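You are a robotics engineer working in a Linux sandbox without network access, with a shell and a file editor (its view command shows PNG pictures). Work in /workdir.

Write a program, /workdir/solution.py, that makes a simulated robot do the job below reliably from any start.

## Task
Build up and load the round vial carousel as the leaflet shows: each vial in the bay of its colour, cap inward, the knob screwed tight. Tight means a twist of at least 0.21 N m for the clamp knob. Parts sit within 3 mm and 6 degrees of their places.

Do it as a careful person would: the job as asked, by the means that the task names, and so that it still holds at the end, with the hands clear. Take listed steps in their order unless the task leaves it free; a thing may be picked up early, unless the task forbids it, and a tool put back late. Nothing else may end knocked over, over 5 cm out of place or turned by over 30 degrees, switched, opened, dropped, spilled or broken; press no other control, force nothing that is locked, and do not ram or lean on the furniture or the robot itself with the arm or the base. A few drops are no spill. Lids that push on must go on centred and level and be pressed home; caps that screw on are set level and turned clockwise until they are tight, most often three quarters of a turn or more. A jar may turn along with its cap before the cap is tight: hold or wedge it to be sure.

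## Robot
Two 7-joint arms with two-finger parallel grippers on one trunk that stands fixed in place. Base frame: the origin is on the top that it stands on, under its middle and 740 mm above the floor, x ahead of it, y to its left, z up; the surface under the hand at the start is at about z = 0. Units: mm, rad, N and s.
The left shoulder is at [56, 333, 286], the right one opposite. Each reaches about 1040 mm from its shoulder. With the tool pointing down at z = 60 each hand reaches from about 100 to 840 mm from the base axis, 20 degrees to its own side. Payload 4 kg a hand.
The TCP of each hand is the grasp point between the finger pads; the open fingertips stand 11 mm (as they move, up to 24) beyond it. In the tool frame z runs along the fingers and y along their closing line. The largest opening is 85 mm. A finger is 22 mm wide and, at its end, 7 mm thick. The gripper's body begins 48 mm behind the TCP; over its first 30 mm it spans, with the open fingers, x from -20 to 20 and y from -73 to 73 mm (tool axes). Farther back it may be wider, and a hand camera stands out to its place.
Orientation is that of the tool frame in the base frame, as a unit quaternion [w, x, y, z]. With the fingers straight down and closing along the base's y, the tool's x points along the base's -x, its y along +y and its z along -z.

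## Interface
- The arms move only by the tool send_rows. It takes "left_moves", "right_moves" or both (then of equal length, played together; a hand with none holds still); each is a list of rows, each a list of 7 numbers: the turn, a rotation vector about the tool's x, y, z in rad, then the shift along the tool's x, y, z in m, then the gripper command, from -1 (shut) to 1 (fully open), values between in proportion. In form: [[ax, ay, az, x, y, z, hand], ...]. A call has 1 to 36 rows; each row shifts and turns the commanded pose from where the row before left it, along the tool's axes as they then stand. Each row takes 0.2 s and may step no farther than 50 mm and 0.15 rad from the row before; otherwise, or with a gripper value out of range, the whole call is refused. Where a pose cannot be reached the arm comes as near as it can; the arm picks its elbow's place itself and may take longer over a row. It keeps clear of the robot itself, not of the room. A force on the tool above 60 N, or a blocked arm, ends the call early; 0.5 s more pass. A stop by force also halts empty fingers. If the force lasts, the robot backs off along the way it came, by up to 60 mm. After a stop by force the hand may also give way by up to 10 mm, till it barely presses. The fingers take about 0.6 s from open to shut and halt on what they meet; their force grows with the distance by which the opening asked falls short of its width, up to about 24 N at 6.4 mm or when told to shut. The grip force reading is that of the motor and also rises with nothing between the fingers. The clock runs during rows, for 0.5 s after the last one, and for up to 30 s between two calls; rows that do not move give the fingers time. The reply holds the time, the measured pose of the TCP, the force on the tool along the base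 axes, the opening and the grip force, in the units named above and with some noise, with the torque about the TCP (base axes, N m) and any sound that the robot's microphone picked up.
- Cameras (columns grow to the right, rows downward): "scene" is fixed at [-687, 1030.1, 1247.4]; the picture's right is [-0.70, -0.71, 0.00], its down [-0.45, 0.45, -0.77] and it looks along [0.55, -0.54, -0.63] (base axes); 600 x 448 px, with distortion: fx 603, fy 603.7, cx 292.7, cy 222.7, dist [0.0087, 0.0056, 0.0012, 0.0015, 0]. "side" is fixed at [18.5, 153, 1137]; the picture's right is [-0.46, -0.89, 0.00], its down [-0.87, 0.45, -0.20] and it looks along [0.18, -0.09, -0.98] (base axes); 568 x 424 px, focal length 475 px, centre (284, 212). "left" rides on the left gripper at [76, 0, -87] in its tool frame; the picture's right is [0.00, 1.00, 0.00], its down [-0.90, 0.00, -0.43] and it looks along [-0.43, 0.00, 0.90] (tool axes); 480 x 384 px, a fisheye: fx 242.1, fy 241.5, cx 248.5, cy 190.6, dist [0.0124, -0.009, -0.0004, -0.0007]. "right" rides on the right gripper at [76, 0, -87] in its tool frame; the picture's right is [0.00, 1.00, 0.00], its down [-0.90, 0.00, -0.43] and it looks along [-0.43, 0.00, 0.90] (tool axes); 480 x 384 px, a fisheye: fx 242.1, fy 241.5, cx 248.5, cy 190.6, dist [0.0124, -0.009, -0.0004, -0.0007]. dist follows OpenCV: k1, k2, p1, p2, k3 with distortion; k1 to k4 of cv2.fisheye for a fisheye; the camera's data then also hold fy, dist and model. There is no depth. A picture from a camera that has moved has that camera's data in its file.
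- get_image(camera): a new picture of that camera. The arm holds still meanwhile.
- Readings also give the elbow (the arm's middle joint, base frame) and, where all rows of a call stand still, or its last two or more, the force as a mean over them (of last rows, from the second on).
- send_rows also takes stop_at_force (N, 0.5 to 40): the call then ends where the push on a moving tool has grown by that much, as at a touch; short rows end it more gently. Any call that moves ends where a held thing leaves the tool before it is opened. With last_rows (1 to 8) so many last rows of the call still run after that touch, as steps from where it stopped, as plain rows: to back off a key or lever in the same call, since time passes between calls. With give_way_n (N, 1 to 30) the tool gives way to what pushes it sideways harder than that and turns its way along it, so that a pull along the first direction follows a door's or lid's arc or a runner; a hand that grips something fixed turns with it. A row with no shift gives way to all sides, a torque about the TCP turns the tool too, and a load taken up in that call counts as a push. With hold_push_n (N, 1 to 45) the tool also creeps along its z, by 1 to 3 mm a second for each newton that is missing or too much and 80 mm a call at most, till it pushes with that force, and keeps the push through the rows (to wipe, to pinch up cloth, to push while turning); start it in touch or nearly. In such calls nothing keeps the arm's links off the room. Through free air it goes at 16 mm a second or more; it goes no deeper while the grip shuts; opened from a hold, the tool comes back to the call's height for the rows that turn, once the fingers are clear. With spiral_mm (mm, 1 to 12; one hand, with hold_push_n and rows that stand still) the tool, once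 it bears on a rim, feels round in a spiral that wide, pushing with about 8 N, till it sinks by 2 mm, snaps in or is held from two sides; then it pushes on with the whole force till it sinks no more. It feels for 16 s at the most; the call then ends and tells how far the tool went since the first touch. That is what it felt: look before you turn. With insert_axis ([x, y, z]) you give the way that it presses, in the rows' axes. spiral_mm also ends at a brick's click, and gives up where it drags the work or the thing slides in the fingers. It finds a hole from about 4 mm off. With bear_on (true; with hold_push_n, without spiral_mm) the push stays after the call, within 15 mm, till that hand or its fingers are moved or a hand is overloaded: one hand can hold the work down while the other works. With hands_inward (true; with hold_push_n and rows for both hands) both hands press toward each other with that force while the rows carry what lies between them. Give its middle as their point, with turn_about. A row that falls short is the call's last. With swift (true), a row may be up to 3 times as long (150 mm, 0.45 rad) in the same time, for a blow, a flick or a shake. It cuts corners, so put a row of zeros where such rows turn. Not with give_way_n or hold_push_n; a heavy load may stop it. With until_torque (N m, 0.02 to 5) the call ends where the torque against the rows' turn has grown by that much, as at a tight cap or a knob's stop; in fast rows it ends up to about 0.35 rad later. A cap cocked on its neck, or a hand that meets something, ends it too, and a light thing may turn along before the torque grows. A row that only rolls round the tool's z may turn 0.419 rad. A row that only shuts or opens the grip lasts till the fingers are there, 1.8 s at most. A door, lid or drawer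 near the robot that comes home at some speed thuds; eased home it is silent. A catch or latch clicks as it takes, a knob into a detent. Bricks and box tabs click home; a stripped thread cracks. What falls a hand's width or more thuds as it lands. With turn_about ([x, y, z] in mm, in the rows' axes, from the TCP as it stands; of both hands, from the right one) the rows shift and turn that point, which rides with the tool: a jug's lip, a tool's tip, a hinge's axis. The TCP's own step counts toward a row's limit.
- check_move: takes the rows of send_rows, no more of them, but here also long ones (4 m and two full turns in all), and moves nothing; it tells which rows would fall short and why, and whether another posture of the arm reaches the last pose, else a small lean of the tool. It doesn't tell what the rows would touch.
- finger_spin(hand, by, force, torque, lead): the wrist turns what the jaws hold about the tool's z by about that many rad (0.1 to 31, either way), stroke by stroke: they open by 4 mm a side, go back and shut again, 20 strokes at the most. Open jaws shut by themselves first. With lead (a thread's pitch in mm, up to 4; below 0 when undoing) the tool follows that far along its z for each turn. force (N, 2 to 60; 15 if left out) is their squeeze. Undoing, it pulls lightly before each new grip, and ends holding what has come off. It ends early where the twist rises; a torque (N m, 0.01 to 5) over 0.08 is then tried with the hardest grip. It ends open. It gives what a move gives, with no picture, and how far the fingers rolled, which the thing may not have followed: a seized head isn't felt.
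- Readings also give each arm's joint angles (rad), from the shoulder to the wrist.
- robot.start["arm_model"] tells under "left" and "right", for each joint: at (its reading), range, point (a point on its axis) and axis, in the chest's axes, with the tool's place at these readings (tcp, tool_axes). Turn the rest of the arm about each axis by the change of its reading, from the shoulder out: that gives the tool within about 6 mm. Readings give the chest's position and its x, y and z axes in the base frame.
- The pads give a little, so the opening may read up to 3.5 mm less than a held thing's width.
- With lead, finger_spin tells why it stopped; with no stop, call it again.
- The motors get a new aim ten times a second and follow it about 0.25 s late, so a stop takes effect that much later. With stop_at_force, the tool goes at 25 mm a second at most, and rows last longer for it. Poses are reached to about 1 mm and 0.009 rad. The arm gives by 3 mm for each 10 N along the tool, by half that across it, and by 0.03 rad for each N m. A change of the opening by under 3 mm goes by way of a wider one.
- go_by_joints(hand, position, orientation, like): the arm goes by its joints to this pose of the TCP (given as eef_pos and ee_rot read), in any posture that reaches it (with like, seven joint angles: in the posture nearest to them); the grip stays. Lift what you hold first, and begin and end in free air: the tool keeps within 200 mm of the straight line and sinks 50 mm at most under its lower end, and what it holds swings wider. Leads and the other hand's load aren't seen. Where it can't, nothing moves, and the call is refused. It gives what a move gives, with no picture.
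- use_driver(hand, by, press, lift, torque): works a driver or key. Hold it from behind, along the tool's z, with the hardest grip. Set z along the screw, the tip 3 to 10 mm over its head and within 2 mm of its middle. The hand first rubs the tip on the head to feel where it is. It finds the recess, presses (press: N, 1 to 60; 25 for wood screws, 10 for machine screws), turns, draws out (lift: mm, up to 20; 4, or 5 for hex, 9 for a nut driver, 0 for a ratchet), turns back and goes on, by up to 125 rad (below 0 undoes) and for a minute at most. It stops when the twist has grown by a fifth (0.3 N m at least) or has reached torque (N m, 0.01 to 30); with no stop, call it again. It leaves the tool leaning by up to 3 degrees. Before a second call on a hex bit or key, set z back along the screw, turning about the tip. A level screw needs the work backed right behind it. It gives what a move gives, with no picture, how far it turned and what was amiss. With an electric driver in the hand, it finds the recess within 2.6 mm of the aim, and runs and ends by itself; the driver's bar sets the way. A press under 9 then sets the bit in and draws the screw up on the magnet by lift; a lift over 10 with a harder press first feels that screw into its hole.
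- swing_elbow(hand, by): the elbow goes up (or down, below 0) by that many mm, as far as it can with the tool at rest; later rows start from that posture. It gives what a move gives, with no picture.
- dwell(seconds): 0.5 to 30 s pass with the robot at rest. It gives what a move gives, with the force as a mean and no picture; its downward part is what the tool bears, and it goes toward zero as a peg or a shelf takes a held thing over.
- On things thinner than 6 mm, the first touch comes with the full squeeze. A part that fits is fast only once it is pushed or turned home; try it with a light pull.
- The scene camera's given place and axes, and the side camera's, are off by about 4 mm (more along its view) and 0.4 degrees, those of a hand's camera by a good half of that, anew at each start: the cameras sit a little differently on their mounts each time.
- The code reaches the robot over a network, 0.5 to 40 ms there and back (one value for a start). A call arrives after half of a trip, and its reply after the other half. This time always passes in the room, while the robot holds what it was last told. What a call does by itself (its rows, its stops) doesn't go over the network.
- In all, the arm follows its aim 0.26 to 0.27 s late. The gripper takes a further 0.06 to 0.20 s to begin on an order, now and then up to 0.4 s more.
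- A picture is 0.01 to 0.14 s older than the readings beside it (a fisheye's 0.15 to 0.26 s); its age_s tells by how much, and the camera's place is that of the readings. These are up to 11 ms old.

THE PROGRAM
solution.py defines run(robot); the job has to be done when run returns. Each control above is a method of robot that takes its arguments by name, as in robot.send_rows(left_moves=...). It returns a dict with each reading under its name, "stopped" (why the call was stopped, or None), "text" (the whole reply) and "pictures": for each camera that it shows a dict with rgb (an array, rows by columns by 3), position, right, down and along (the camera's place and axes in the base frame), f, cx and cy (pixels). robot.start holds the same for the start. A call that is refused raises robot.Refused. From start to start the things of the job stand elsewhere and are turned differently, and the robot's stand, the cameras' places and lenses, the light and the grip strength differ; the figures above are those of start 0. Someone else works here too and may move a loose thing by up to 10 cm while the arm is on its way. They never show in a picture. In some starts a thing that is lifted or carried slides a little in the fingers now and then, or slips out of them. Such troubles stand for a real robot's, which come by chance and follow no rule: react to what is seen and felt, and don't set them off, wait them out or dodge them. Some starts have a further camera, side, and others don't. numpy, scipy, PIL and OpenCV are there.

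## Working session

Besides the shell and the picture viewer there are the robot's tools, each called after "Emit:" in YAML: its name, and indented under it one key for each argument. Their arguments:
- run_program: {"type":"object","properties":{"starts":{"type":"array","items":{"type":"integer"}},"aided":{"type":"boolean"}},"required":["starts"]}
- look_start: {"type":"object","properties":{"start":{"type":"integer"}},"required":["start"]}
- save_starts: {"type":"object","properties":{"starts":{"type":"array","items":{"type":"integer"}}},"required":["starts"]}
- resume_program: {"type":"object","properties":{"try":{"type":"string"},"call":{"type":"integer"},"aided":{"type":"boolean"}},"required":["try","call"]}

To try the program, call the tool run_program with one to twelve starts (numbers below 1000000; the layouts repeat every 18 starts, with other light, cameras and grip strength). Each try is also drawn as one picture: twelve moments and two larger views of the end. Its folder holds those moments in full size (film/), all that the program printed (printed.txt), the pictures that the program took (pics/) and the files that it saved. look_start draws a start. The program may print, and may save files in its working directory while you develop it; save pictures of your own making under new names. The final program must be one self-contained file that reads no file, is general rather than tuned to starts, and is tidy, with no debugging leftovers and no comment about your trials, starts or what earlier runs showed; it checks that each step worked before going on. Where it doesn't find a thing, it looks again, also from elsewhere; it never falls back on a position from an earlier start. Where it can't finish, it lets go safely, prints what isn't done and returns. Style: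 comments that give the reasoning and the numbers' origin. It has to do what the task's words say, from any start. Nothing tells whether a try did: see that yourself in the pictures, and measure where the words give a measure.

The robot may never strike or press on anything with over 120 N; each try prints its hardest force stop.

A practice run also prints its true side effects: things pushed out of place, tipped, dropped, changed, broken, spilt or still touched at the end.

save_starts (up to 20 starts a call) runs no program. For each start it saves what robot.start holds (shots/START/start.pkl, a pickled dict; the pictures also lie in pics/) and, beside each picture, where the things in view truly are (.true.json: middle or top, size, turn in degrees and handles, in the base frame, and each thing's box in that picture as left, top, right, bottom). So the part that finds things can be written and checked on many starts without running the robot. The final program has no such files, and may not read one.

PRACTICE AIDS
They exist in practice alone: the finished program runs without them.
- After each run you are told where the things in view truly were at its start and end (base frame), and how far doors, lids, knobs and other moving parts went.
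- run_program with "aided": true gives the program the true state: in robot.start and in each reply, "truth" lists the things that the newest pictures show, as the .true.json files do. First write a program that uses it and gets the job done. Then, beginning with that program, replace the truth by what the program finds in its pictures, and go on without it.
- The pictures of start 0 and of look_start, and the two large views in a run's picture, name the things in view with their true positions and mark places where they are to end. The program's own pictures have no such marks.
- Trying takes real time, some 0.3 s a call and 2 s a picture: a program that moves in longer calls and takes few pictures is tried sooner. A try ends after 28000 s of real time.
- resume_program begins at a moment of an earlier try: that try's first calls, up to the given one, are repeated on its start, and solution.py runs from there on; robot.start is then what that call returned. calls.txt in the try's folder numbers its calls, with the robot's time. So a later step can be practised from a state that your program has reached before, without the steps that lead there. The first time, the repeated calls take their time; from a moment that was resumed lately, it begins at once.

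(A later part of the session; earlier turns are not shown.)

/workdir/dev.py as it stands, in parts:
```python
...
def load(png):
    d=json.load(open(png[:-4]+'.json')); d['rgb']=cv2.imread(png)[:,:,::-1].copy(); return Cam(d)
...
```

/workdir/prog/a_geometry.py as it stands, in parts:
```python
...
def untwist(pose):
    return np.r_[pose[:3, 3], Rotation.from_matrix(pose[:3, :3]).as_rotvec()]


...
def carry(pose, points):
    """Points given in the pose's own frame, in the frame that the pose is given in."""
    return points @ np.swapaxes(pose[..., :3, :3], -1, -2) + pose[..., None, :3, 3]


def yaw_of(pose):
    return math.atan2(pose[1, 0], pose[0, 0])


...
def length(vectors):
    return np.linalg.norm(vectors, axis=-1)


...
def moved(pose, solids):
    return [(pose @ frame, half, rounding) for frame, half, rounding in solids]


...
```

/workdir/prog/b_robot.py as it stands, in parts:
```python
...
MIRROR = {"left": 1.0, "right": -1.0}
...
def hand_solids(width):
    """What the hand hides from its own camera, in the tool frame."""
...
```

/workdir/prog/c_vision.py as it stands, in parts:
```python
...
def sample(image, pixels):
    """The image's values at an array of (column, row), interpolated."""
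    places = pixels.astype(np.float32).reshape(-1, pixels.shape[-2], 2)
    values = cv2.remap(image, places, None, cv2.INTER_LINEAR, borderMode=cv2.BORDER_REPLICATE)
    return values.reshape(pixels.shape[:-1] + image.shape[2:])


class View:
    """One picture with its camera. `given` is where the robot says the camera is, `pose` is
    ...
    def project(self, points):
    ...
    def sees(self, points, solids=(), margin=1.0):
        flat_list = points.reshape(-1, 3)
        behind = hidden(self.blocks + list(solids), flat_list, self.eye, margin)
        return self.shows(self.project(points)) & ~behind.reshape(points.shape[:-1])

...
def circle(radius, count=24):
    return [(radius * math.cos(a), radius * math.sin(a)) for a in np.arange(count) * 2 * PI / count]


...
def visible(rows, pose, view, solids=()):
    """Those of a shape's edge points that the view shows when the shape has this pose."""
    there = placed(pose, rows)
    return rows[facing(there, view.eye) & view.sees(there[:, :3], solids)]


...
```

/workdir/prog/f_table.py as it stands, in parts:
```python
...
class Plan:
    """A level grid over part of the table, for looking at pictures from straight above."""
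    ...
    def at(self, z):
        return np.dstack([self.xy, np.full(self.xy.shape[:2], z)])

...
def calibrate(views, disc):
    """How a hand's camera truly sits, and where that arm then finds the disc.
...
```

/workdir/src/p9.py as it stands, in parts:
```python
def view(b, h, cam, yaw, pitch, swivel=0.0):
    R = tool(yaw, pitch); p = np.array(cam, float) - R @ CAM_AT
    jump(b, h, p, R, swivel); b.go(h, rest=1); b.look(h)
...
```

Emit:
run_program:
  starts: [1,2,4,5,7,8,10,11,13,14,15,17]

```text
start 1: the program ran to its end; ended at 65 s after 34 calls; force stops 0; side effects: none; picture: runs/016_start1/film.png
truly, at the start (base frame, mm): bay fin middle [233.0, 356.0, 22.0], turned -90.0 degrees; bay fin middle [267.0, 356.0, 22.0], turned -90.0 degrees; bay fin middle [301.0, 356.0, 22.0], turned -90.0 degrees; bay fin middle [335.0, 356.0, 22.0], turned -90.0 degrees; bay fin middle [369.0, 356.0, 22.0], turned -90.0 degrees; bay fin middle [403.0, 356.0, 22.0], turned -90.0 degrees; bay fin middle [437.0, 356.0, 22.0], turned -90.0 degrees; bay fin middle [471.0, 356.0, 22.0], turned -90.0 degrees; end stop middle [114.0, 207.0, 17.0], turned -8.0 degrees; end stop middle [319.0, 252.0, 17.0], turned -26.0 degrees; end stop middle [542.0, 356.0, 17.0], turned 28.0 degrees; end stop middle [373.0, 255.0, 17.0], turned -16.0 degrees; orange cap vial middle [302.0, -273.0, 27.0], turned -176.0 degrees; purple cap vial middle [200.0, -279.0, 27.0], turned 4.0 degrees; teal cap vial middle [352.0, -269.0, 27.0], turned -176.0 degrees; pink cap vial middle [250.0, -276.0, 27.0], turned 4.0 degrees
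truly, at the end (base frame, mm): bay fin middle [233.0, 356.0, 22.0], turned -90.0 degrees; bay fin middle [267.0, 356.0, 22.0], turned -90.0 degrees; bay fin middle [301.0, 356.0, 22.0], turned -90.0 degrees; bay fin middle [335.0, 356.0, 22.0], turned -90.0 degrees; bay fin middle [369.0, 356.0, 22.0], turned -90.0 degrees; bay fin middle [403.0, 356.0, 22.0], turned -90.0 degrees; bay fin middle [437.0, 356.0, 22.0], turned -90.0 degrees; bay fin middle [471.0, 356.0, 22.0], turned -90.0 degrees; end stop middle [114.0, 207.0, 17.0], turned -8.0 degrees; end stop middle [319.0, 252.0, 17.0], turned -26.0 degrees; end stop middle [542.0, 356.0, 17.0], turned 28.0 degrees; end stop middle [373.0, 255.0, 17.0], turned -16.0 degrees; orange cap vial middle [302.0, -273.0, 27.0], turned -176.0 degrees; purple cap vial middle [200.0, -279.0, 27.0], turned 4.0 degrees; teal cap vial middle [352.0, -269.0, 27.0], turned -176.0 degrees; pink cap vial middle [250.0, -276.0, 27.0], turned 4.0 degrees
95

start 2: the program ran to its end; ended at 74 s after 32 calls; force stops 0; side effects: none; picture: runs/016_start2/film.png
truly, at the start (base frame, mm): bay fin middle [233.0, 437.0, 22.0], turned -88.0 degrees; bay fin middle [267.0, 439.0, 22.0], turned -88.0 degrees; bay fin middle [301.0, 440.0, 22.0], turned -88.0 degrees; bay fin middle [335.0, 442.0, 22.0], turned -88.0 degrees; bay fin middle [369.0, 443.0, 22.0], turned -88.0 degrees; bay fin middle [403.0, 444.0, 22.0], turned -88.0 degrees; bay fin middle [437.0, 446.0, 22.0], turned -88.0 degrees; bay fin middle [471.0, 447.0, 22.0], turned -88.0 degrees; end stop middle [544.0, 451.0, 17.0], turned -161.0 degrees; end stop middle [398.0, 345.0, 17.0], turned 84.0 degrees; end stop middle [133.0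, 422.0, 17.0], turned -117.0 degrees; end stop middle [495.0, 355.0, 17.0], turned -82.0 degrees; orange cap vial middle [271.0, -145.0, 27.0], turned 161.0 degrees; purple cap vial middle [174.0, -111.0, 27.0], turned -19.0 degrees; teal cap vial middle [318.0, -162.0, 27.0], turned 161.0 degrees; pink cap vial middle [221.0, -128.0, 27.0], turned -19.0 degrees
truly, at the end (base frame, mm): bay fin middle [233.0, 437.0, 22.0], turned -88.0 degrees; bay fin middle [267.0, 439.0, 22.0], turned -88.0 degrees; bay fin middle [301.0, 440.0, 22.0], turned -88.0 degrees; bay fin middle [335.0, 442.0, 22.0], turned -88.0 degrees; bay fin middle [369.0, 443.0, 22.0], turned -88.0 degrees; bay fin middle [403.0, 444.0, 22.0], turned -88.0 degrees; bay fin middle [437.0, 446.0, 22.0], turned -88.0 degrees; bay fin middle [471.0, 447.0, 22.0], turned -88.0 degrees; end stop middle [544.0, 451.0, 17.0], turned -161.0 degrees; end stop middle [398.0, 345.0, 17.0], turned 84.0 degrees; end stop middle [133.0, 422.0, 17.0], turned -117.0 degrees; end stop middle [495.0, 355.0, 17.0], turned -82.0 degrees; orange cap vial middle [271.0, -145.0, 27.0], turned 161.0 degrees; purple cap vial middle [174.0, -111.0, 27.0], turned -19.0 degrees; teal cap vial middle [318.0, -162.0, 27.0], turned 161.0 degrees; pink cap vial middle [221.0, -128.0, 27.0], turned -19.0 degrees
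93

start 4: the program ran to its end; ended at 75 s after 33 calls; force stops 0; side effects: none; picture: runs/016_start4/film.png
truly, at the start (base frame, mm): bay fin middle [207.0, 358.0, 22.0], turned -91.0 degrees; bay fin middle [241.0, 358.0, 22.0], turned -91.0 degrees; bay fin middle [275.0, 357.0, 22.0], turned -91.0 degrees; bay fin middle [309.0, 357.0, 22.0], turned -91.0 degrees; bay fin middle [343.0, 356.0, 22.0], turned -91.0 degrees; bay fin middle [377.0, 355.0, 22.0], turned -91.0 degrees; bay fin middle [411.0, 355.0, 22.0], turned -91.0 degrees; bay fin middle [445.0, 354.0, 22.0], turned -91.0 degrees; end stop middle [83.0, 95.0, 17.0], turned -157.0 degrees; end stop middle [402.0, 259.0, 17.0], turned -70.0 degrees; end stop middle [157.0, 158.0, 17.0], turned 62.0 degrees; end stop middle [475.0, 265.0, 17.0], turned 156.0 degrees; orange cap vial middle [300.0, -262.0, 27.0], turned -162.0 degrees; purple cap vial middle [203.0, -293.0, 27.0], turned 18.0 degrees; teal cap vial middle [348.0, -247.0, 27.0], turned -162.0 degrees; pink cap vial middle [250.0, -278.0, 27.0], turned 18.0 degrees
truly, at the end (base frame, mm): bay fin middle [207.0, 358.0, 22.0], turned -91.0 degrees; bay fin middle [241.0, 358.0, 22.0], turned -91.0 degrees; bay fin middle [275.0, 357.0, 22.0], turned -91.0 degrees; bay fin middle [309.0, 357.0, 22.0], turned -91.0 degrees; bay fin middle [343.0, 356.0, 22.0], turned -91.0 degrees; bay fin middle [377.0, 355.0, 22.0], turned -91.0 degrees; bay fin middle [411.0, 355.0, 22.0], turned -91.0 degrees; bay fin middle [445.0, 354.0, 22.0], turned -91.0 degrees; end stop middle [83.0, 95.0, 17.0], turned -157.0 degrees; end stop middle [402.0, 259.0, 17.0], turned -70.0 degrees; end stop middle [157.0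, 158.0, 17.0], turned 62.0 degrees; end stop middle [475.0, 265.0, 17.0], turned 156.0 degrees; orange cap vial middle [300.0, -262.0, 27.0], turned -162.0 degrees; purple cap vial middle [203.0, -293.0, 27.0], turned 18.0 degrees; teal cap vial middle [348.0, -247.0, 27.0], turned -162.0 degrees; pink cap vial middle [250.0, -278.0, 27.0], turned 18.0 degrees
100

start 5: the program ran to its end; ended at 77 s after 34 calls; force stops 0; side effects: none; picture: runs/016_start5/film.png
truly, at the start (base frame, mm): bay fin middle [205.0, 345.0, 22.0], turned -92.0 degrees; bay fin middle [239.0, 344.0, 22.0], turned -92.0 degrees; bay fin middle [273.0, 343.0, 22.0], turned -92.0 degrees; bay fin middle [307.0, 341.0, 22.0], turned -92.0 degrees; bay fin middle [341.0, 340.0, 22.0], turned -92.0 degrees; bay fin middle [375.0, 339.0, 22.0], turned -92.0 degrees; bay fin middle [409.0, 338.0, 22.0], turned -92.0 degrees; bay fin middle [443.0, 337.0, 22.0], turned -92.0 degrees; end stop middle [162.0, 134.0, 17.0], turned -6.0 degrees; end stop middle [564.0, 325.0, 17.0], turned 42.0 degrees; end stop middle [451.0, 232.0, 17.0], turned -91.0 degrees; end stop middle [534.0, 277.0, 17.0], turned -89.0 degrees; orange cap vial middle [341.0, -221.0, 27.0], turned -172.0 degrees; purple cap vial middle [240.0, -235.0, 27.0], turned 8.0 degrees; teal cap vial middle [391.0, -215.0, 27.0], turned -172.0 degrees; pink cap vial middle [289.0, -228.0, 27.0], turned 8.0 degrees
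truly, at the end (base frame, mm): bay fin middle [205.0, 345.0, 22.0], turned -92.0 degrees; bay fin middle [239.0, 344.0, 22.0], turned -92.0 degrees; bay fin middle [273.0, 343.0, 22.0], turned -92.0 degrees; bay fin middle [307.0, 341.0, 22.0], turned -92.0 degrees; bay fin middle [341.0, 340.0, 22.0], turned -92.0 degrees; bay fin middle [375.0, 339.0, 22.0], turned -92.0 degrees; bay fin middle [409.0, 338.0, 22.0], turned -92.0 degrees; bay fin middle [443.0, 337.0, 22.0], turned -92.0 degrees; end stop middle [162.0, 134.0, 17.0], turned -6.0 degrees; end stop middle [564.0, 325.0, 17.0], turned 42.0 degrees; end stop middle [451.0, 232.0, 17.0], turned -91.0 degrees; end stop middle [534.0, 277.0, 17.0], turned -89.0 degrees; orange cap vial middle [341.0, -221.0, 27.0], turned -172.0 degrees; purple cap vial middle [240.0, -235.0, 27.0], turned 8.0 degrees; teal cap vial middle [391.0, -215.0, 27.0], turned -172.0 degrees; pink cap vial middle [289.0, -228.0, 27.0], turned 8.0 degrees
101

start 7: the program ran to its end; ended at 75 s after 32 calls; force stops 0; side effects: none; picture: runs/016_start7/film.png
truly, at the start (base frame, mm): bay fin middle [233.0, 456.0, 22.0], turned -90.0 degrees; bay fin middle [267.0, 456.0, 22.0], turned -90.0 degrees; bay fin middle [301.0, 456.0, 22.0], turned -90.0 degrees; bay fin middle [335.0, 456.0, 22.0], turned -90.0 degrees; bay fin middle [369.0, 456.0, 22.0], turned -90.0 degrees; bay fin middle [403.0, 456.0, 22.0], turned -90.0 degrees; bay fin middle [437.0, 456.0, 22.0], turned -90.0 degrees; bay fin middle [471.0, 456.0, 22.0], turned -90.0 degrees; end stop middle [161.0, 363.0, 17.0], turned 168.0 degrees; end stop middle [152.0, 251.0, 17.0], turned 146.0 degrees; end stop middle [105.0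, 426.0, 17.0], turned 126.0 degrees; end stop middle [555.0, 451.0, 17.0], turned 30.0 degrees; orange cap vial middle [290.0, -63.0, 27.0], turned -172.0 degrees; purple cap vial middle [189.0, -78.0, 27.0], turned 8.0 degrees; teal cap vial middle [339.0, -56.0, 27.0], turned -172.0 degrees; pink cap vial middle [238.0, -71.0, 27.0], turned 8.0 degrees
truly, at the end (base frame, mm): bay fin middle [233.0, 456.0, 22.0], turned -90.0 degrees; bay fin middle [267.0, 456.0, 22.0], turned -90.0 degrees; bay fin middle [301.0, 456.0, 22.0], turned -90.0 degrees; bay fin middle [335.0, 456.0, 22.0], turned -90.0 degrees; bay fin middle [369.0, 456.0, 22.0], turned -90.0 degrees; bay fin middle [403.0, 456.0, 22.0], turned -90.0 degrees; bay fin middle [437.0, 456.0, 22.0], turned -90.0 degrees; bay fin middle [471.0, 456.0, 22.0], turned -90.0 degrees; end stop middle [161.0, 363.0, 17.0], turned 168.0 degrees; end stop middle [152.0, 251.0, 17.0], turned 146.0 degrees; end stop middle [105.0, 426.0, 17.0], turned 126.0 degrees; end stop middle [555.0, 451.0, 17.0], turned 30.0 degrees; orange cap vial middle [290.0, -63.0, 27.0], turned -172.0 degrees; purple cap vial middle [189.0, -78.0, 27.0], turned 8.0 degrees; teal cap vial middle [339.0, -56.0, 27.0], turned -172.0 degrees; pink cap vial middle [238.0, -71.0, 27.0], turned 8.0 degrees
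95

start 8: the program ran to its end; ended at 74 s after 33 calls; force stops 0; side effects: none; picture: runs/016_start8/film.png
truly, at the start (base frame, mm): bay fin middle [233.0, 356.0, 22.0], turned -90.0 degrees; bay fin middle [267.0, 356.0, 22.0], turned -90.0 degrees; bay fin middle [301.0, 356.0, 22.0], turned -90.0 degrees; bay fin middle [335.0, 356.0, 22.0], turned -90.0 degrees; bay fin middle [369.0, 356.0, 22.0], turned -90.0 degrees; bay fin middle [403.0, 356.0, 22.0], turned -90.0 degrees; bay fin middle [437.0, 356.0, 22.0], turned -90.0 degrees; bay fin middle [471.0, 356.0, 22.0], turned -90.0 degrees; end stop middle [125.0, 23.0, 17.0], turned 14.0 degrees; end stop middle [273.0, 246.0, 17.0], turned 62.0 degrees; end stop middle [140.0, 216.0, 17.0], turned 78.0 degrees; end stop middle [462.0, 274.0, 17.0], turned -82.0 degrees; orange cap vial middle [333.0, -205.0, 27.0], turned -180.0 degrees; purple cap vial middle [231.0, -206.0, 27.0], turned 1.0 degrees; teal cap vial middle [383.0, -205.0, 27.0], turned -180.0 degrees; pink cap vial middle [281.0, -206.0, 27.0], turned 1.0 degrees
truly, at the end (base frame, mm): bay fin middle [233.0, 356.0, 22.0], turned -90.0 degrees; bay fin middle [267.0, 356.0, 22.0], turned -90.0 degrees; bay fin middle [301.0, 356.0, 22.0], turned -90.0 degrees; bay fin middle [335.0, 356.0, 22.0], turned -90.0 degrees; bay fin middle [369.0, 356.0, 22.0], turned -90.0 degrees; bay fin middle [403.0, 356.0, 22.0], turned -90.0 degrees; bay fin middle [437.0, 356.0, 22.0], turned -90.0 degrees; bay fin middle [471.0, 356.0, 22.0], turned -90.0 degrees; end stop middle [125.0, 23.0, 17.0], turned 14.0 degrees; end stop middle [273.0, 246.0, 17.0], turned 62.0 degrees; end stop middle [140.0, 216.0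, 17.0], turned 78.0 degrees; end stop middle [462.0, 274.0, 17.0], turned -82.0 degrees; orange cap vial middle [333.0, -205.0, 27.0], turned -180.0 degrees; purple cap vial middle [231.0, -206.0, 27.0], turned 1.0 degrees; teal cap vial middle [383.0, -205.0, 27.0], turned -180.0 degrees; pink cap vial middle [281.0, -206.0, 27.0], turned 1.0 degrees
98

start 10: the program ran to its end; ended at 73 s after 32 calls; force stops 0; side effects: none; picture: runs/016_start10/film.png
truly, at the start (base frame, mm): bay fin middle [233.0, 456.0, 22.0], turned -90.0 degrees; bay fin middle [267.0, 456.0, 22.0], turned -90.0 degrees; bay fin middle [301.0, 456.0, 22.0], turned -90.0 degrees; bay fin middle [335.0, 456.0, 22.0], turned -90.0 degrees; bay fin middle [369.0, 456.0, 22.0], turned -90.0 degrees; bay fin middle [403.0, 456.0, 22.0], turned -90.0 degrees; bay fin middle [437.0, 456.0, 22.0], turned -90.0 degrees; bay fin middle [471.0, 456.0, 22.0], turned -90.0 degrees; end stop middle [171.0, 218.0, 17.0], turned 144.0 degrees; end stop middle [158.0, 434.0, 17.0], turned 60.0 degrees; end stop middle [421.0, 362.0, 17.0], turned -167.0 degrees; end stop middle [566.0, 461.0, 17.0], turned 123.0 degrees; orange cap vial middle [274.0, -171.0, 27.0], turned -165.0 degrees; purple cap vial middle [176.0, -197.0, 27.0], turned 15.0 degrees; teal cap vial middle [323.0, -158.0, 27.0], turned -165.0 degrees; pink cap vial middle [224.0, -184.0, 27.0], turned 15.0 degrees
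truly, at the end (base frame, mm): bay fin middle [233.0, 456.0, 22.0], turned -90.0 degrees; bay fin middle [267.0, 456.0, 22.0], turned -90.0 degrees; bay fin middle [301.0, 456.0, 22.0], turned -90.0 degrees; bay fin middle [335.0, 456.0, 22.0], turned -90.0 degrees; bay fin middle [369.0, 456.0, 22.0], turned -90.0 degrees; bay fin middle [403.0, 456.0, 22.0], turned -90.0 degrees; bay fin middle [437.0, 456.0, 22.0], turned -90.0 degrees; bay fin middle [471.0, 456.0, 22.0], turned -90.0 degrees; end stop middle [171.0, 218.0, 17.0], turned 144.0 degrees; end stop middle [158.0, 434.0, 17.0], turned 60.0 degrees; end stop middle [421.0, 362.0, 17.0], turned -167.0 degrees; end stop middle [566.0, 461.0, 17.0], turned 123.0 degrees; orange cap vial middle [274.0, -171.0, 27.0], turned -165.0 degrees; purple cap vial middle [176.0, -197.0, 27.0], turned 15.0 degrees; teal cap vial middle [323.0, -158.0, 27.0], turned -165.0 degrees; pink cap vial middle [224.0, -184.0, 27.0], turned 15.0 degrees
98

start 11: the program ran to its end; ended at 72 s after 32 calls; force stops 0; side effects: none; picture: runs/016_start11/film.png
truly, at the start (base frame, mm): bay fin middle [232.0, 552.0, 22.0], turned -90.0 degrees; bay fin middle [266.0, 552.0, 22.0], turned -90.0 degrees; bay fin middle [300.0, 552.0, 22.0], turned -90.0 degrees; bay fin middle [334.0, 552.0, 22.0], turned -90.0 degrees; bay fin middle [368.0, 552.0, 22.0], turned -90.0 degrees; bay fin middle [402.0, 552.0, 22.0], turned -90.0 degrees; bay fin middle [436.0, 552.0, 22.0], turned -90.0 degrees; bay fin middle [470.0, 552.0, 22.0], turned -90.0 degrees; end stop middle [429.0, 465.0, 17.0], turned -41.0 degrees; end stop middle [152.0, 376.0, 17.0], turned 2.0 degrees; end stop middle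 [81.0, 459.0, 17.0], turned -149.0 degrees; end stop middle [583.0, 542.0, 17.0], turned -159.0 degrees; orange cap vial middle [340.0, -13.0, 27.0], turned -168.0 degrees; purple cap vial middle [240.0, -35.0, 27.0], turned 12.0 degrees; teal cap vial middle [389.0, -3.0, 27.0], turned -168.0 degrees; pink cap vial middle [289.0, -24.0, 27.0], turned 12.0 degrees
truly, at the end (base frame, mm): bay fin middle [232.0, 552.0, 22.0], turned -90.0 degrees; bay fin middle [266.0, 552.0, 22.0], turned -90.0 degrees; bay fin middle [300.0, 552.0, 22.0], turned -90.0 degrees; bay fin middle [334.0, 552.0, 22.0], turned -90.0 degrees; bay fin middle [368.0, 552.0, 22.0], turned -90.0 degrees; bay fin middle [402.0, 552.0, 22.0], turned -90.0 degrees; bay fin middle [436.0, 552.0, 22.0], turned -90.0 degrees; bay fin middle [470.0, 552.0, 22.0], turned -90.0 degrees; end stop middle [429.0, 465.0, 17.0], turned -41.0 degrees; end stop middle [152.0, 376.0, 17.0], turned 2.0 degrees; end stop middle [81.0, 459.0, 17.0], turned -149.0 degrees; end stop middle [583.0, 542.0, 17.0], turned -159.0 degrees; orange cap vial middle [340.0, -13.0, 27.0], turned -168.0 degrees; purple cap vial middle [240.0, -35.0, 27.0], turned 12.0 degrees; teal cap vial middle [389.0, -3.0, 27.0], turned -168.0 degrees; pink cap vial middle [289.0, -24.0, 27.0], turned 12.0 degrees
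97

start 13: the program ran to its end; ended at 74 s after 33 calls; force stops 0; side effects: none; picture: runs/016_start13/film.png
truly, at the start (base frame, mm): bay fin middle [196.0, 355.0, 22.0], turned -89.0 degrees; bay fin middle [230.0, 356.0, 22.0], turned -89.0 degrees; bay fin middle [264.0, 357.0, 22.0], turned -89.0 degrees; bay fin middle [298.0, 357.0, 22.0], turned -89.0 degrees; bay fin middle [332.0, 358.0, 22.0], turned -89.0 degrees; bay fin middle [366.0, 358.0, 22.0], turned -89.0 degrees; bay fin middle [400.0, 359.0, 22.0], turned -89.0 degrees; bay fin middle [434.0, 359.0, 22.0], turned -89.0 degrees; end stop middle [165.0, 259.0, 17.0], turned -25.0 degrees; end stop middle [438.0, 246.0, 17.0], turned 127.0 degrees; end stop middle [379.0, 251.0, 17.0], turned 31.0 degrees; end stop middle [495.0, 319.0, 17.0], turned -90.0 degrees; orange cap vial middle [274.0, -274.0, 27.0], turned 161.0 degrees; purple cap vial middle [177.0, -241.0, 27.0], turned -19.0 degrees; teal cap vial middle [321.0, -291.0, 27.0], turned 161.0 degrees; pink cap vial middle [224.0, -257.0, 27.0], turned -19.0 degrees
truly, at the end (base frame, mm): bay fin middle [196.0, 355.0, 22.0], turned -89.0 degrees; bay fin middle [230.0, 356.0, 22.0], turned -89.0 degrees; bay fin middle [264.0, 357.0, 22.0], turned -89.0 degrees; bay fin middle [298.0, 357.0, 22.0], turned -89.0 degrees; bay fin middle [332.0, 358.0, 22.0], turned -89.0 degrees; bay fin middle [366.0, 358.0, 22.0], turned -89.0 degrees; bay fin middle [400.0, 359.0, 22.0], turned -89.0 degrees; bay fin middle [434.0, 359.0, 22.0], turned -89.0 degrees; end stop middle [165.0, 259.0, 17.0], turned -25.0 degrees; end stop middle [438.0, 246.0, 17.0], turned 127.0 degrees; end stop middle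 [379.0, 251.0, 17.0], turned 31.0 degrees; end stop middle [495.0, 319.0, 17.0], turned -90.0 degrees; orange cap vial middle [274.0, -274.0, 27.0], turned 161.0 degrees; purple cap vial middle [177.0, -241.0, 27.0], turned -19.0 degrees; teal cap vial middle [321.0, -291.0, 27.0], turned 161.0 degrees; pink cap vial middle [224.0, -257.0, 27.0], turned -19.0 degrees
95

start 14: the program ran to its end; ended at 78 s after 34 calls; force stops 0; side effects: none; picture: runs/016_start14/film.png
truly, at the start (base frame, mm): bay fin middle [233.0, 356.0, 22.0], turned -90.0 degrees; bay fin middle [267.0, 356.0, 22.0], turned -90.0 degrees; bay fin middle [301.0, 356.0, 22.0], turned -90.0 degrees; bay fin middle [335.0, 356.0, 22.0], turned -90.0 degrees; bay fin middle [369.0, 356.0, 22.0], turned -90.0 degrees; bay fin middle [403.0, 356.0, 22.0], turned -90.0 degrees; bay fin middle [437.0, 356.0, 22.0], turned -90.0 degrees; bay fin middle [471.0, 356.0, 22.0], turned -90.0 degrees; end stop middle [211.0, 249.0, 17.0], turned 100.0 degrees; end stop middle [91.0, 98.0, 17.0], turned 123.0 degrees; end stop middle [353.0, 275.0, 17.0], turned -102.0 degrees; end stop middle [577.0, 380.0, 17.0], turned -151.0 degrees; orange cap vial middle [267.0, -281.0, 27.0], turned 171.0 degrees; purple cap vial middle [166.0, -266.0, 27.0], turned -8.0 degrees; teal cap vial middle [316.0, -288.0, 27.0], turned 171.0 degrees; pink cap vial middle [215.0, -273.0, 27.0], turned -8.0 degrees
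truly, at the end (base frame, mm): bay fin middle [233.0, 356.0, 22.0], turned -90.0 degrees; bay fin middle [267.0, 356.0, 22.0], turned -90.0 degrees; bay fin middle [301.0, 356.0, 22.0], turned -90.0 degrees; bay fin middle [335.0, 356.0, 22.0], turned -90.0 degrees; bay fin middle [369.0, 356.0, 22.0], turned -90.0 degrees; bay fin middle [403.0, 356.0, 22.0], turned -90.0 degrees; bay fin middle [437.0, 356.0, 22.0], turned -90.0 degrees; bay fin middle [471.0, 356.0, 22.0], turned -90.0 degrees; end stop middle [211.0, 249.0, 17.0], turned 100.0 degrees; end stop middle [91.0, 98.0, 17.0], turned 123.0 degrees; end stop middle [353.0, 275.0, 17.0], turned -102.0 degrees; end stop middle [577.0, 380.0, 17.0], turned -151.0 degrees; orange cap vial middle [267.0, -281.0, 27.0], turned 171.0 degrees; purple cap vial middle [166.0, -266.0, 27.0], turned -8.0 degrees; teal cap vial middle [316.0, -288.0, 27.0], turned 171.0 degrees; pink cap vial middle [215.0, -273.0, 27.0], turned -8.0 degrees
99

start 15: the program ran to its end; ended at 74 s after 32 calls; force stops 0; side effects: none; picture: runs/016_start15/film.png
truly, at the start (base frame, mm): bay fin middle [233.0, 456.0, 22.0], turned -90.0 degrees; bay fin middle [267.0, 456.0, 22.0], turned -90.0 degrees; bay fin middle [301.0, 456.0, 22.0], turned -90.0 degrees; bay fin middle [335.0, 456.0, 22.0], turned -90.0 degrees; bay fin middle [369.0, 456.0, 22.0], turned -90.0 degrees; bay fin middle [403.0, 456.0, 22.0], turned -90.0 degrees; bay fin middle [437.0, 456.0, 22.0], turned -90.0 degrees; bay fin middle [471.0, 456.0, 22.0], turned -90.0 degrees; end stop middle [157.0, 404.0, 17.0], turned 104.0 degrees; end stop middle [134.0, 197.0, 17.0], turned -132.0 degrees; end stop middle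 [309.0, 352.0, 17.0], turned -117.0 degrees; end stop middle [423.0, 378.0, 17.0], turned 68.0 degrees; orange cap vial middle [255.0, -154.0, 27.0], turned -158.0 degrees; purple cap vial middle [160.0, -192.0, 27.0], turned 22.0 degrees; teal cap vial middle [302.0, -135.0, 27.0], turned -158.0 degrees; pink cap vial middle [207.0, -173.0, 27.0], turned 22.0 degrees
truly, at the end (base frame, mm): bay fin middle [233.0, 456.0, 22.0], turned -90.0 degrees; bay fin middle [267.0, 456.0, 22.0], turned -90.0 degrees; bay fin middle [301.0, 456.0, 22.0], turned -90.0 degrees; bay fin middle [335.0, 456.0, 22.0], turned -90.0 degrees; bay fin middle [369.0, 456.0, 22.0], turned -90.0 degrees; bay fin middle [403.0, 456.0, 22.0], turned -90.0 degrees; bay fin middle [437.0, 456.0, 22.0], turned -90.0 degrees; bay fin middle [471.0, 456.0, 22.0], turned -90.0 degrees; end stop middle [157.0, 404.0, 17.0], turned 104.0 degrees; end stop middle [134.0, 197.0, 17.0], turned -132.0 degrees; end stop middle [309.0, 352.0, 17.0], turned -117.0 degrees; end stop middle [423.0, 378.0, 17.0], turned 68.0 degrees; orange cap vial middle [255.0, -154.0, 27.0], turned -158.0 degrees; purple cap vial middle [160.0, -192.0, 27.0], turned 22.0 degrees; teal cap vial middle [302.0, -135.0, 27.0], turned -158.0 degrees; pink cap vial middle [207.0, -173.0, 27.0], turned 22.0 degrees
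99

start 17: the program ran to its end; ended at 74 s after 33 calls; force stops 0; side effects: none; picture: runs/016_start17/film.png
truly, at the start (base frame, mm): bay fin middle [238.0, 351.0, 22.0], turned -92.0 degrees; bay fin middle [272.0, 350.0, 22.0], turned -92.0 degrees; bay fin middle [306.0, 348.0, 22.0], turned -92.0 degrees; bay fin middle [340.0, 347.0, 22.0], turned -92.0 degrees; bay fin middle [374.0, 346.0, 22.0], turned -92.0 degrees; bay fin middle [408.0, 344.0, 22.0], turned -92.0 degrees; bay fin middle [442.0, 343.0, 22.0], turned -92.0 degrees; bay fin middle [476.0, 342.0, 22.0], turned -92.0 degrees; end stop middle [153.0, -24.0, 17.0], turned -153.0 degrees; end stop middle [289.0, 245.0, 17.0], turned -137.0 degrees; end stop middle [433.0, 248.0, 17.0], turned -67.0 degrees; end stop middle [586.0, 375.0, 17.0], turned 130.0 degrees; orange cap vial middle [270.0, -177.0, 27.0], turned 157.0 degrees; purple cap vial middle [176.0, -137.0, 27.0], turned -23.0 degrees; teal cap vial middle [316.0, -196.0, 27.0], turned 157.0 degrees; pink cap vial middle [222.0, -156.0, 27.0], turned -23.0 degrees
truly, at the end (base frame, mm): bay fin middle [238.0, 351.0, 22.0], turned -92.0 degrees; bay fin middle [272.0, 350.0, 22.0], turned -92.0 degrees; bay fin middle [306.0, 348.0, 22.0], turned -92.0 degrees; bay fin middle [340.0, 347.0, 22.0], turned -92.0 degrees; bay fin middle [374.0, 346.0, 22.0], turned -92.0 degrees; bay fin middle [408.0, 344.0, 22.0], turned -92.0 degrees; bay fin middle [442.0, 343.0, 22.0], turned -92.0 degrees; bay fin middle [476.0, 342.0, 22.0], turned -92.0 degrees; end stop middle [153.0, -24.0, 17.0], turned -153.0 degrees; end stop middle [289.0, 245.0, 17.0], turned -137.0 degrees; end stop middle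 [433.0, 248.0, 17.0], turned -67.0 degrees; end stop middle [586.0, 375.0, 17.0], turned 130.0 degrees; orange cap vial middle [270.0, -177.0, 27.0], turned 157.0 degrees; purple cap vial middle [176.0, -137.0, 27.0], turned -23.0 degrees; teal cap vial middle [316.0, -196.0, 27.0], turned 157.0 degrees; pink cap vial middle [222.0, -156.0, 27.0], turned -23.0 degrees
99
```

```bash
cd /workdir; cat > lab.py <<'EOF'
import glob,pickle,time,json,os,sys
exec(''.join(open(f).read() for f in sorted(glob.glob('/workdir/prog/[a-y]_*.py'))))
np.set_printoptions(precision=2,suppress=True,linewidth=160)
STARTS=[0,1,2,3,4,5,7,8,10,11,12,13,14,15,17]
def save(name,rgb,z=1):
    rgb=np.clip(rgb,0,255).astype(np.uint8)
    if z!=1: rgb=cv2.resize(rgb,None,fx=z,fy=z,interpolation=cv2.INTER_CUBIC)
    cv2.imwrite('/workdir/tmp/'+name+'.png',np.ascontiguousarray(rgb[:,:,::-1]) if rgb.ndim==3 else rgb)
def up(a): return a[::-1,::-1]   # plan array -> picture with +x up and +y left
def mont(ims,nc=2):
    ims=list(ims); h=max(i.shape[0] for i in ims); w=max(i.shape[1] for i in ims)
    ims=[np.dstack([i]*3) if i.ndim==2 else i for i in ims]
    ims=[np.pad(i,((0,h-i.shape[0]+2),(0,w-i.shape[1]+2),(0,0))) for i in ims]
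    while len(ims)%nc: ims.append(ims[0]*0)
    return np.vstack([np.hstack(ims[i:i+nc]) for i in range(0,len(ims),nc)])
def survey(s,cal=True):
    d=pickle.load(open(glob.glob(f'/workdir/runs/01[56]_start{s}/survey.pkl')[0],'rb'))
    V={side:[View(p,blocks=moved(t,hand_solids(w))) for p,t,w in [v for v in d[side] if v]] for side in MIRROR}
    cache=f'/workdir/tmp/cal{s}.pkl'
    if cal:
        if not os.path.exists(cache):
            pickle.dump({side:calibrate(V[side],d['disc']) for side in MIRROR},open(cache,'wb'))
        C=pickle.load(open(cache,'rb'))
        for side in MIRROR:
            for v in V[side]: v.pose=v.given@C[side][0]
        return V,C['left'][1],d
    return V,d['disc'],d
def things(s):
    out={}
    for f in glob.glob(f'/workdir/shots/{s}/pics/*.true.json'):
        for t in json.load(open(f))['things']: out[(t['name'],tuple(t['centre']))]=t
    return list(out.values())
def pz(p): return np.r_[p[:3,3],np.degrees(yaw_of(p))]
def draw(view,items,z=2):
    im=cv2.resize(np.clip(view.image,0,255).astype(np.uint8),None,fx=z,fy=z,interpolation=cv2.INTER_CUBIC)
    for rows,pose,*solids in items:
        r=visible(rows,pose,view,*solids)
        for p in view.project(carry(pose,r[:,:3])): cv2.circle(im,tuple(np.round(((p+0.5)*z-0.5)*8).astype(int)),5,(255,255,0),-1,cv2.LINE_AA,3)
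    return im
EOF
cat > t1.py <<'EOF'
from lab import *
for s in STARTS:
    t=time.time(); V,disc,d=survey(s,False); C={}
    for side in MIRROR:
        try: C[side]=calibrate(V[side],disc); print(s,side,untwist(C[side][0])*[1,1,1,1e3,1e3,1e3],pz(C[side][1]),round(time.time()-t,1))
        except Trouble as e: print(s,side,e)
    pickle.dump(C,open(f'tmp/cal{s}.pkl','wb'))
EOF
python3 t1.py
```

```text
0 left [-0.71 -4.    1.82 -4.12 -2.51 -0.77] [351.99  61.83   0.    -0.3 ] 0.6
0 right [ 1.64 -2.64  1.98 -6.13  4.53  0.23] [353.15  63.33   0.     0.2 ] 1.2
1 left [ 1.25  1.4  -2.54 -7.53  1.86  0.47] [352.43  62.81   0.     0.08] 0.6
1 right [ 0.26 -3.08 -0.79 -7.26  6.02  0.26] [351.73  64.16   0.     0.06] 1.0
2 left [-0.92  0.64  0.14  1.05  5.28  2.15] [352.9  163.91   0.    -0.06] 0.6
2 right [-1.74 -0.47  1.72 -0.63 -0.22 -7.02] [351.08 163.81   0.     0.18] 1.1
3 left [ 0.95  1.57 -3.13 -1.5  -2.   -0.43] [352.52 113.09   0.    -0.03] 0.5
3 right [ 0.05  0.19  1.74 -1.84  6.1   0.5 ] [351.23 114.31   0.     0.08] 1.0
4 left [ 0.97  0.16 -1.87 -2.84 -2.22 -0.84] [352.86  63.03   0.    -0.18] 0.5
4 right [-1.3   0.46  2.26 -7.51  2.95  0.21] [350.49  63.67   0.     0.08] 0.9
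5 left [ 3.9   0.31 -0.98 -5.98 -1.68 -0.09] [352.83  62.65   0.    -0.2 ] 0.5
5 right [ 1.06  0.89 -2.41 -0.95  5.33  3.05] [351.22  64.81   0.     0.04] 1.0
7 left [-0.15 -2.34  2.51 -6.59 -2.63 -0.24] [352.21 162.87   0.    -0.07] 0.6
7 right [-0.01 -0.55 -0.04 -5.03  6.38  0.36] [350.92 164.05   0.     0.02] 1.2
8 left [ 0.14  3.55  1.14 -0.86 -6.99  4.21] [351.55  62.35   0.    -0.21] 0.6
8 right [  0.14  -1.07   2.88 -11.41   2.32   0.65] [353.14  63.23   0.    -0.06] 1.1
10 left [ 0.32  1.39 -0.12  2.02 -3.61 -0.62] [352.58 162.26   0.    -0.03] 0.6
10 right [-0.78 -1.98  4.5  -4.27  6.25 -0.24] [352.59 163.68   0.     0.04] 1.2
11 left [ 0.83  0.79  4.36 -6.6   3.33 -2.46] [352.1  262.52   0.     0.14] 0.6
11 right [ 0.11 -2.7   2.73 -1.86  5.94  0.14] [352.79 263.82   0.    -0.03] 1.1
12 left [-1.82  2.07 -5.81 -4.2  -2.29 -2.72] [352.63 462.39   0.    -0.17] 0.6
12 right [-0.18 -0.41  2.49  1.75  0.13  1.54] [351.49 462.69   0.    -0.06] 1.0
13 left [ 0.35 -0.45 -3.92 -5.57  0.64  0.22] [351.72  62.13   0.    -0.03] 0.6
13 right [-0.62 -1.25  0.57 -7.76  8.75  0.23] [353.    63.67   0.     0.27] 1.1
14 left [ 0.81  1.3  -0.02 -7.47 -3.45 -0.5 ] [352.5   62.14   0.     0.07] 0.5
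14 right [ 0.62 -0.6  -0.25 -2.41  5.15  0.75] [353.08  63.77   0.     0.12] 1.0
15 left [-0.39  0.18 -3.11 -3.01  2.27  3.56] [352.59 163.42   0.     0.03] 0.5
15 right [ 1.57 -0.01  1.31 -3.17 -0.12  0.21] [351.6  164.42   0.     0.16] 1.1
17 left [ 1.81 -3.2  -0.99 -3.86  1.04 -2.21] [351.73  62.32   0.     0.25] 0.6
17 right [-0.32 -2.32 -1.87 -7.23  1.96  1.97] [352.69  63.71   0.    -0.1 ] 1.1
```

```bash
cd /workdir; cat > t2.py <<'EOF'
from lab import *
s=int(sys.argv[1]); V,disc,d=survey(s); views=V['left']+V['right']
x,y=disc[:2,3]
plan=Plan((-100,800),(y-560,y+460),1.5)
def table_tint(v):
    P=Plan((100,600),(y-300,y+330),8).at(0); ok=v.sees(P)&(length(P[...,:2]-disc[:2,3])>160)
    return np.median(sample(v.tint,v.project(P))[ok],0), np.median(sample(v.light,v.project(P))[ok])
ims=[]
for z in (0,20):
    P=plan.at(z); best=np.full(P.shape[:2],9.0); col=[]
    for v in views:
        t,l=table_tint(v); px=v.project(P); ok=v.sees(P)
        dist=length(sample(v.tint,px)-t)
        best=np.where(ok,np.minimum(best,dist),best)
        col.append(np.where(ok[...,None],sample(v.image,px)*np.exp(4.7-l),np.nan))
        if z==0: print(t,l)
    ims.append(up(np.clip(best/0.25,0,1)*255))
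    ims.append(up(np.nan_to_num(np.nanmedian(col,0))))
save('a',mont(ims))
save('b',mont([v.image for v in views[:12]],4))
EOF
python3 t2.py 3 2>/dev/null
```

```text
[-0.04  0.05] 4.862484
[0.02 0.02] 4.873944
[-0.05  0.06] 4.9456906
[-0.04  0.05] 4.923478
[-0.05  0.06] 4.9893293
[-0.05  0.06] 4.8669696
[-0.04  0.05] 4.8865185
[-0.03  0.05] 4.88008
[-0.04  0.06] 4.89452
[-0.05  0.06] 4.7999387
[-0.04  0.05] 4.9713182
[-0.05  0.06] 4.9468484
[-0.04  0.06] 5.0059423
[-0.04  0.05] 4.8596535
```

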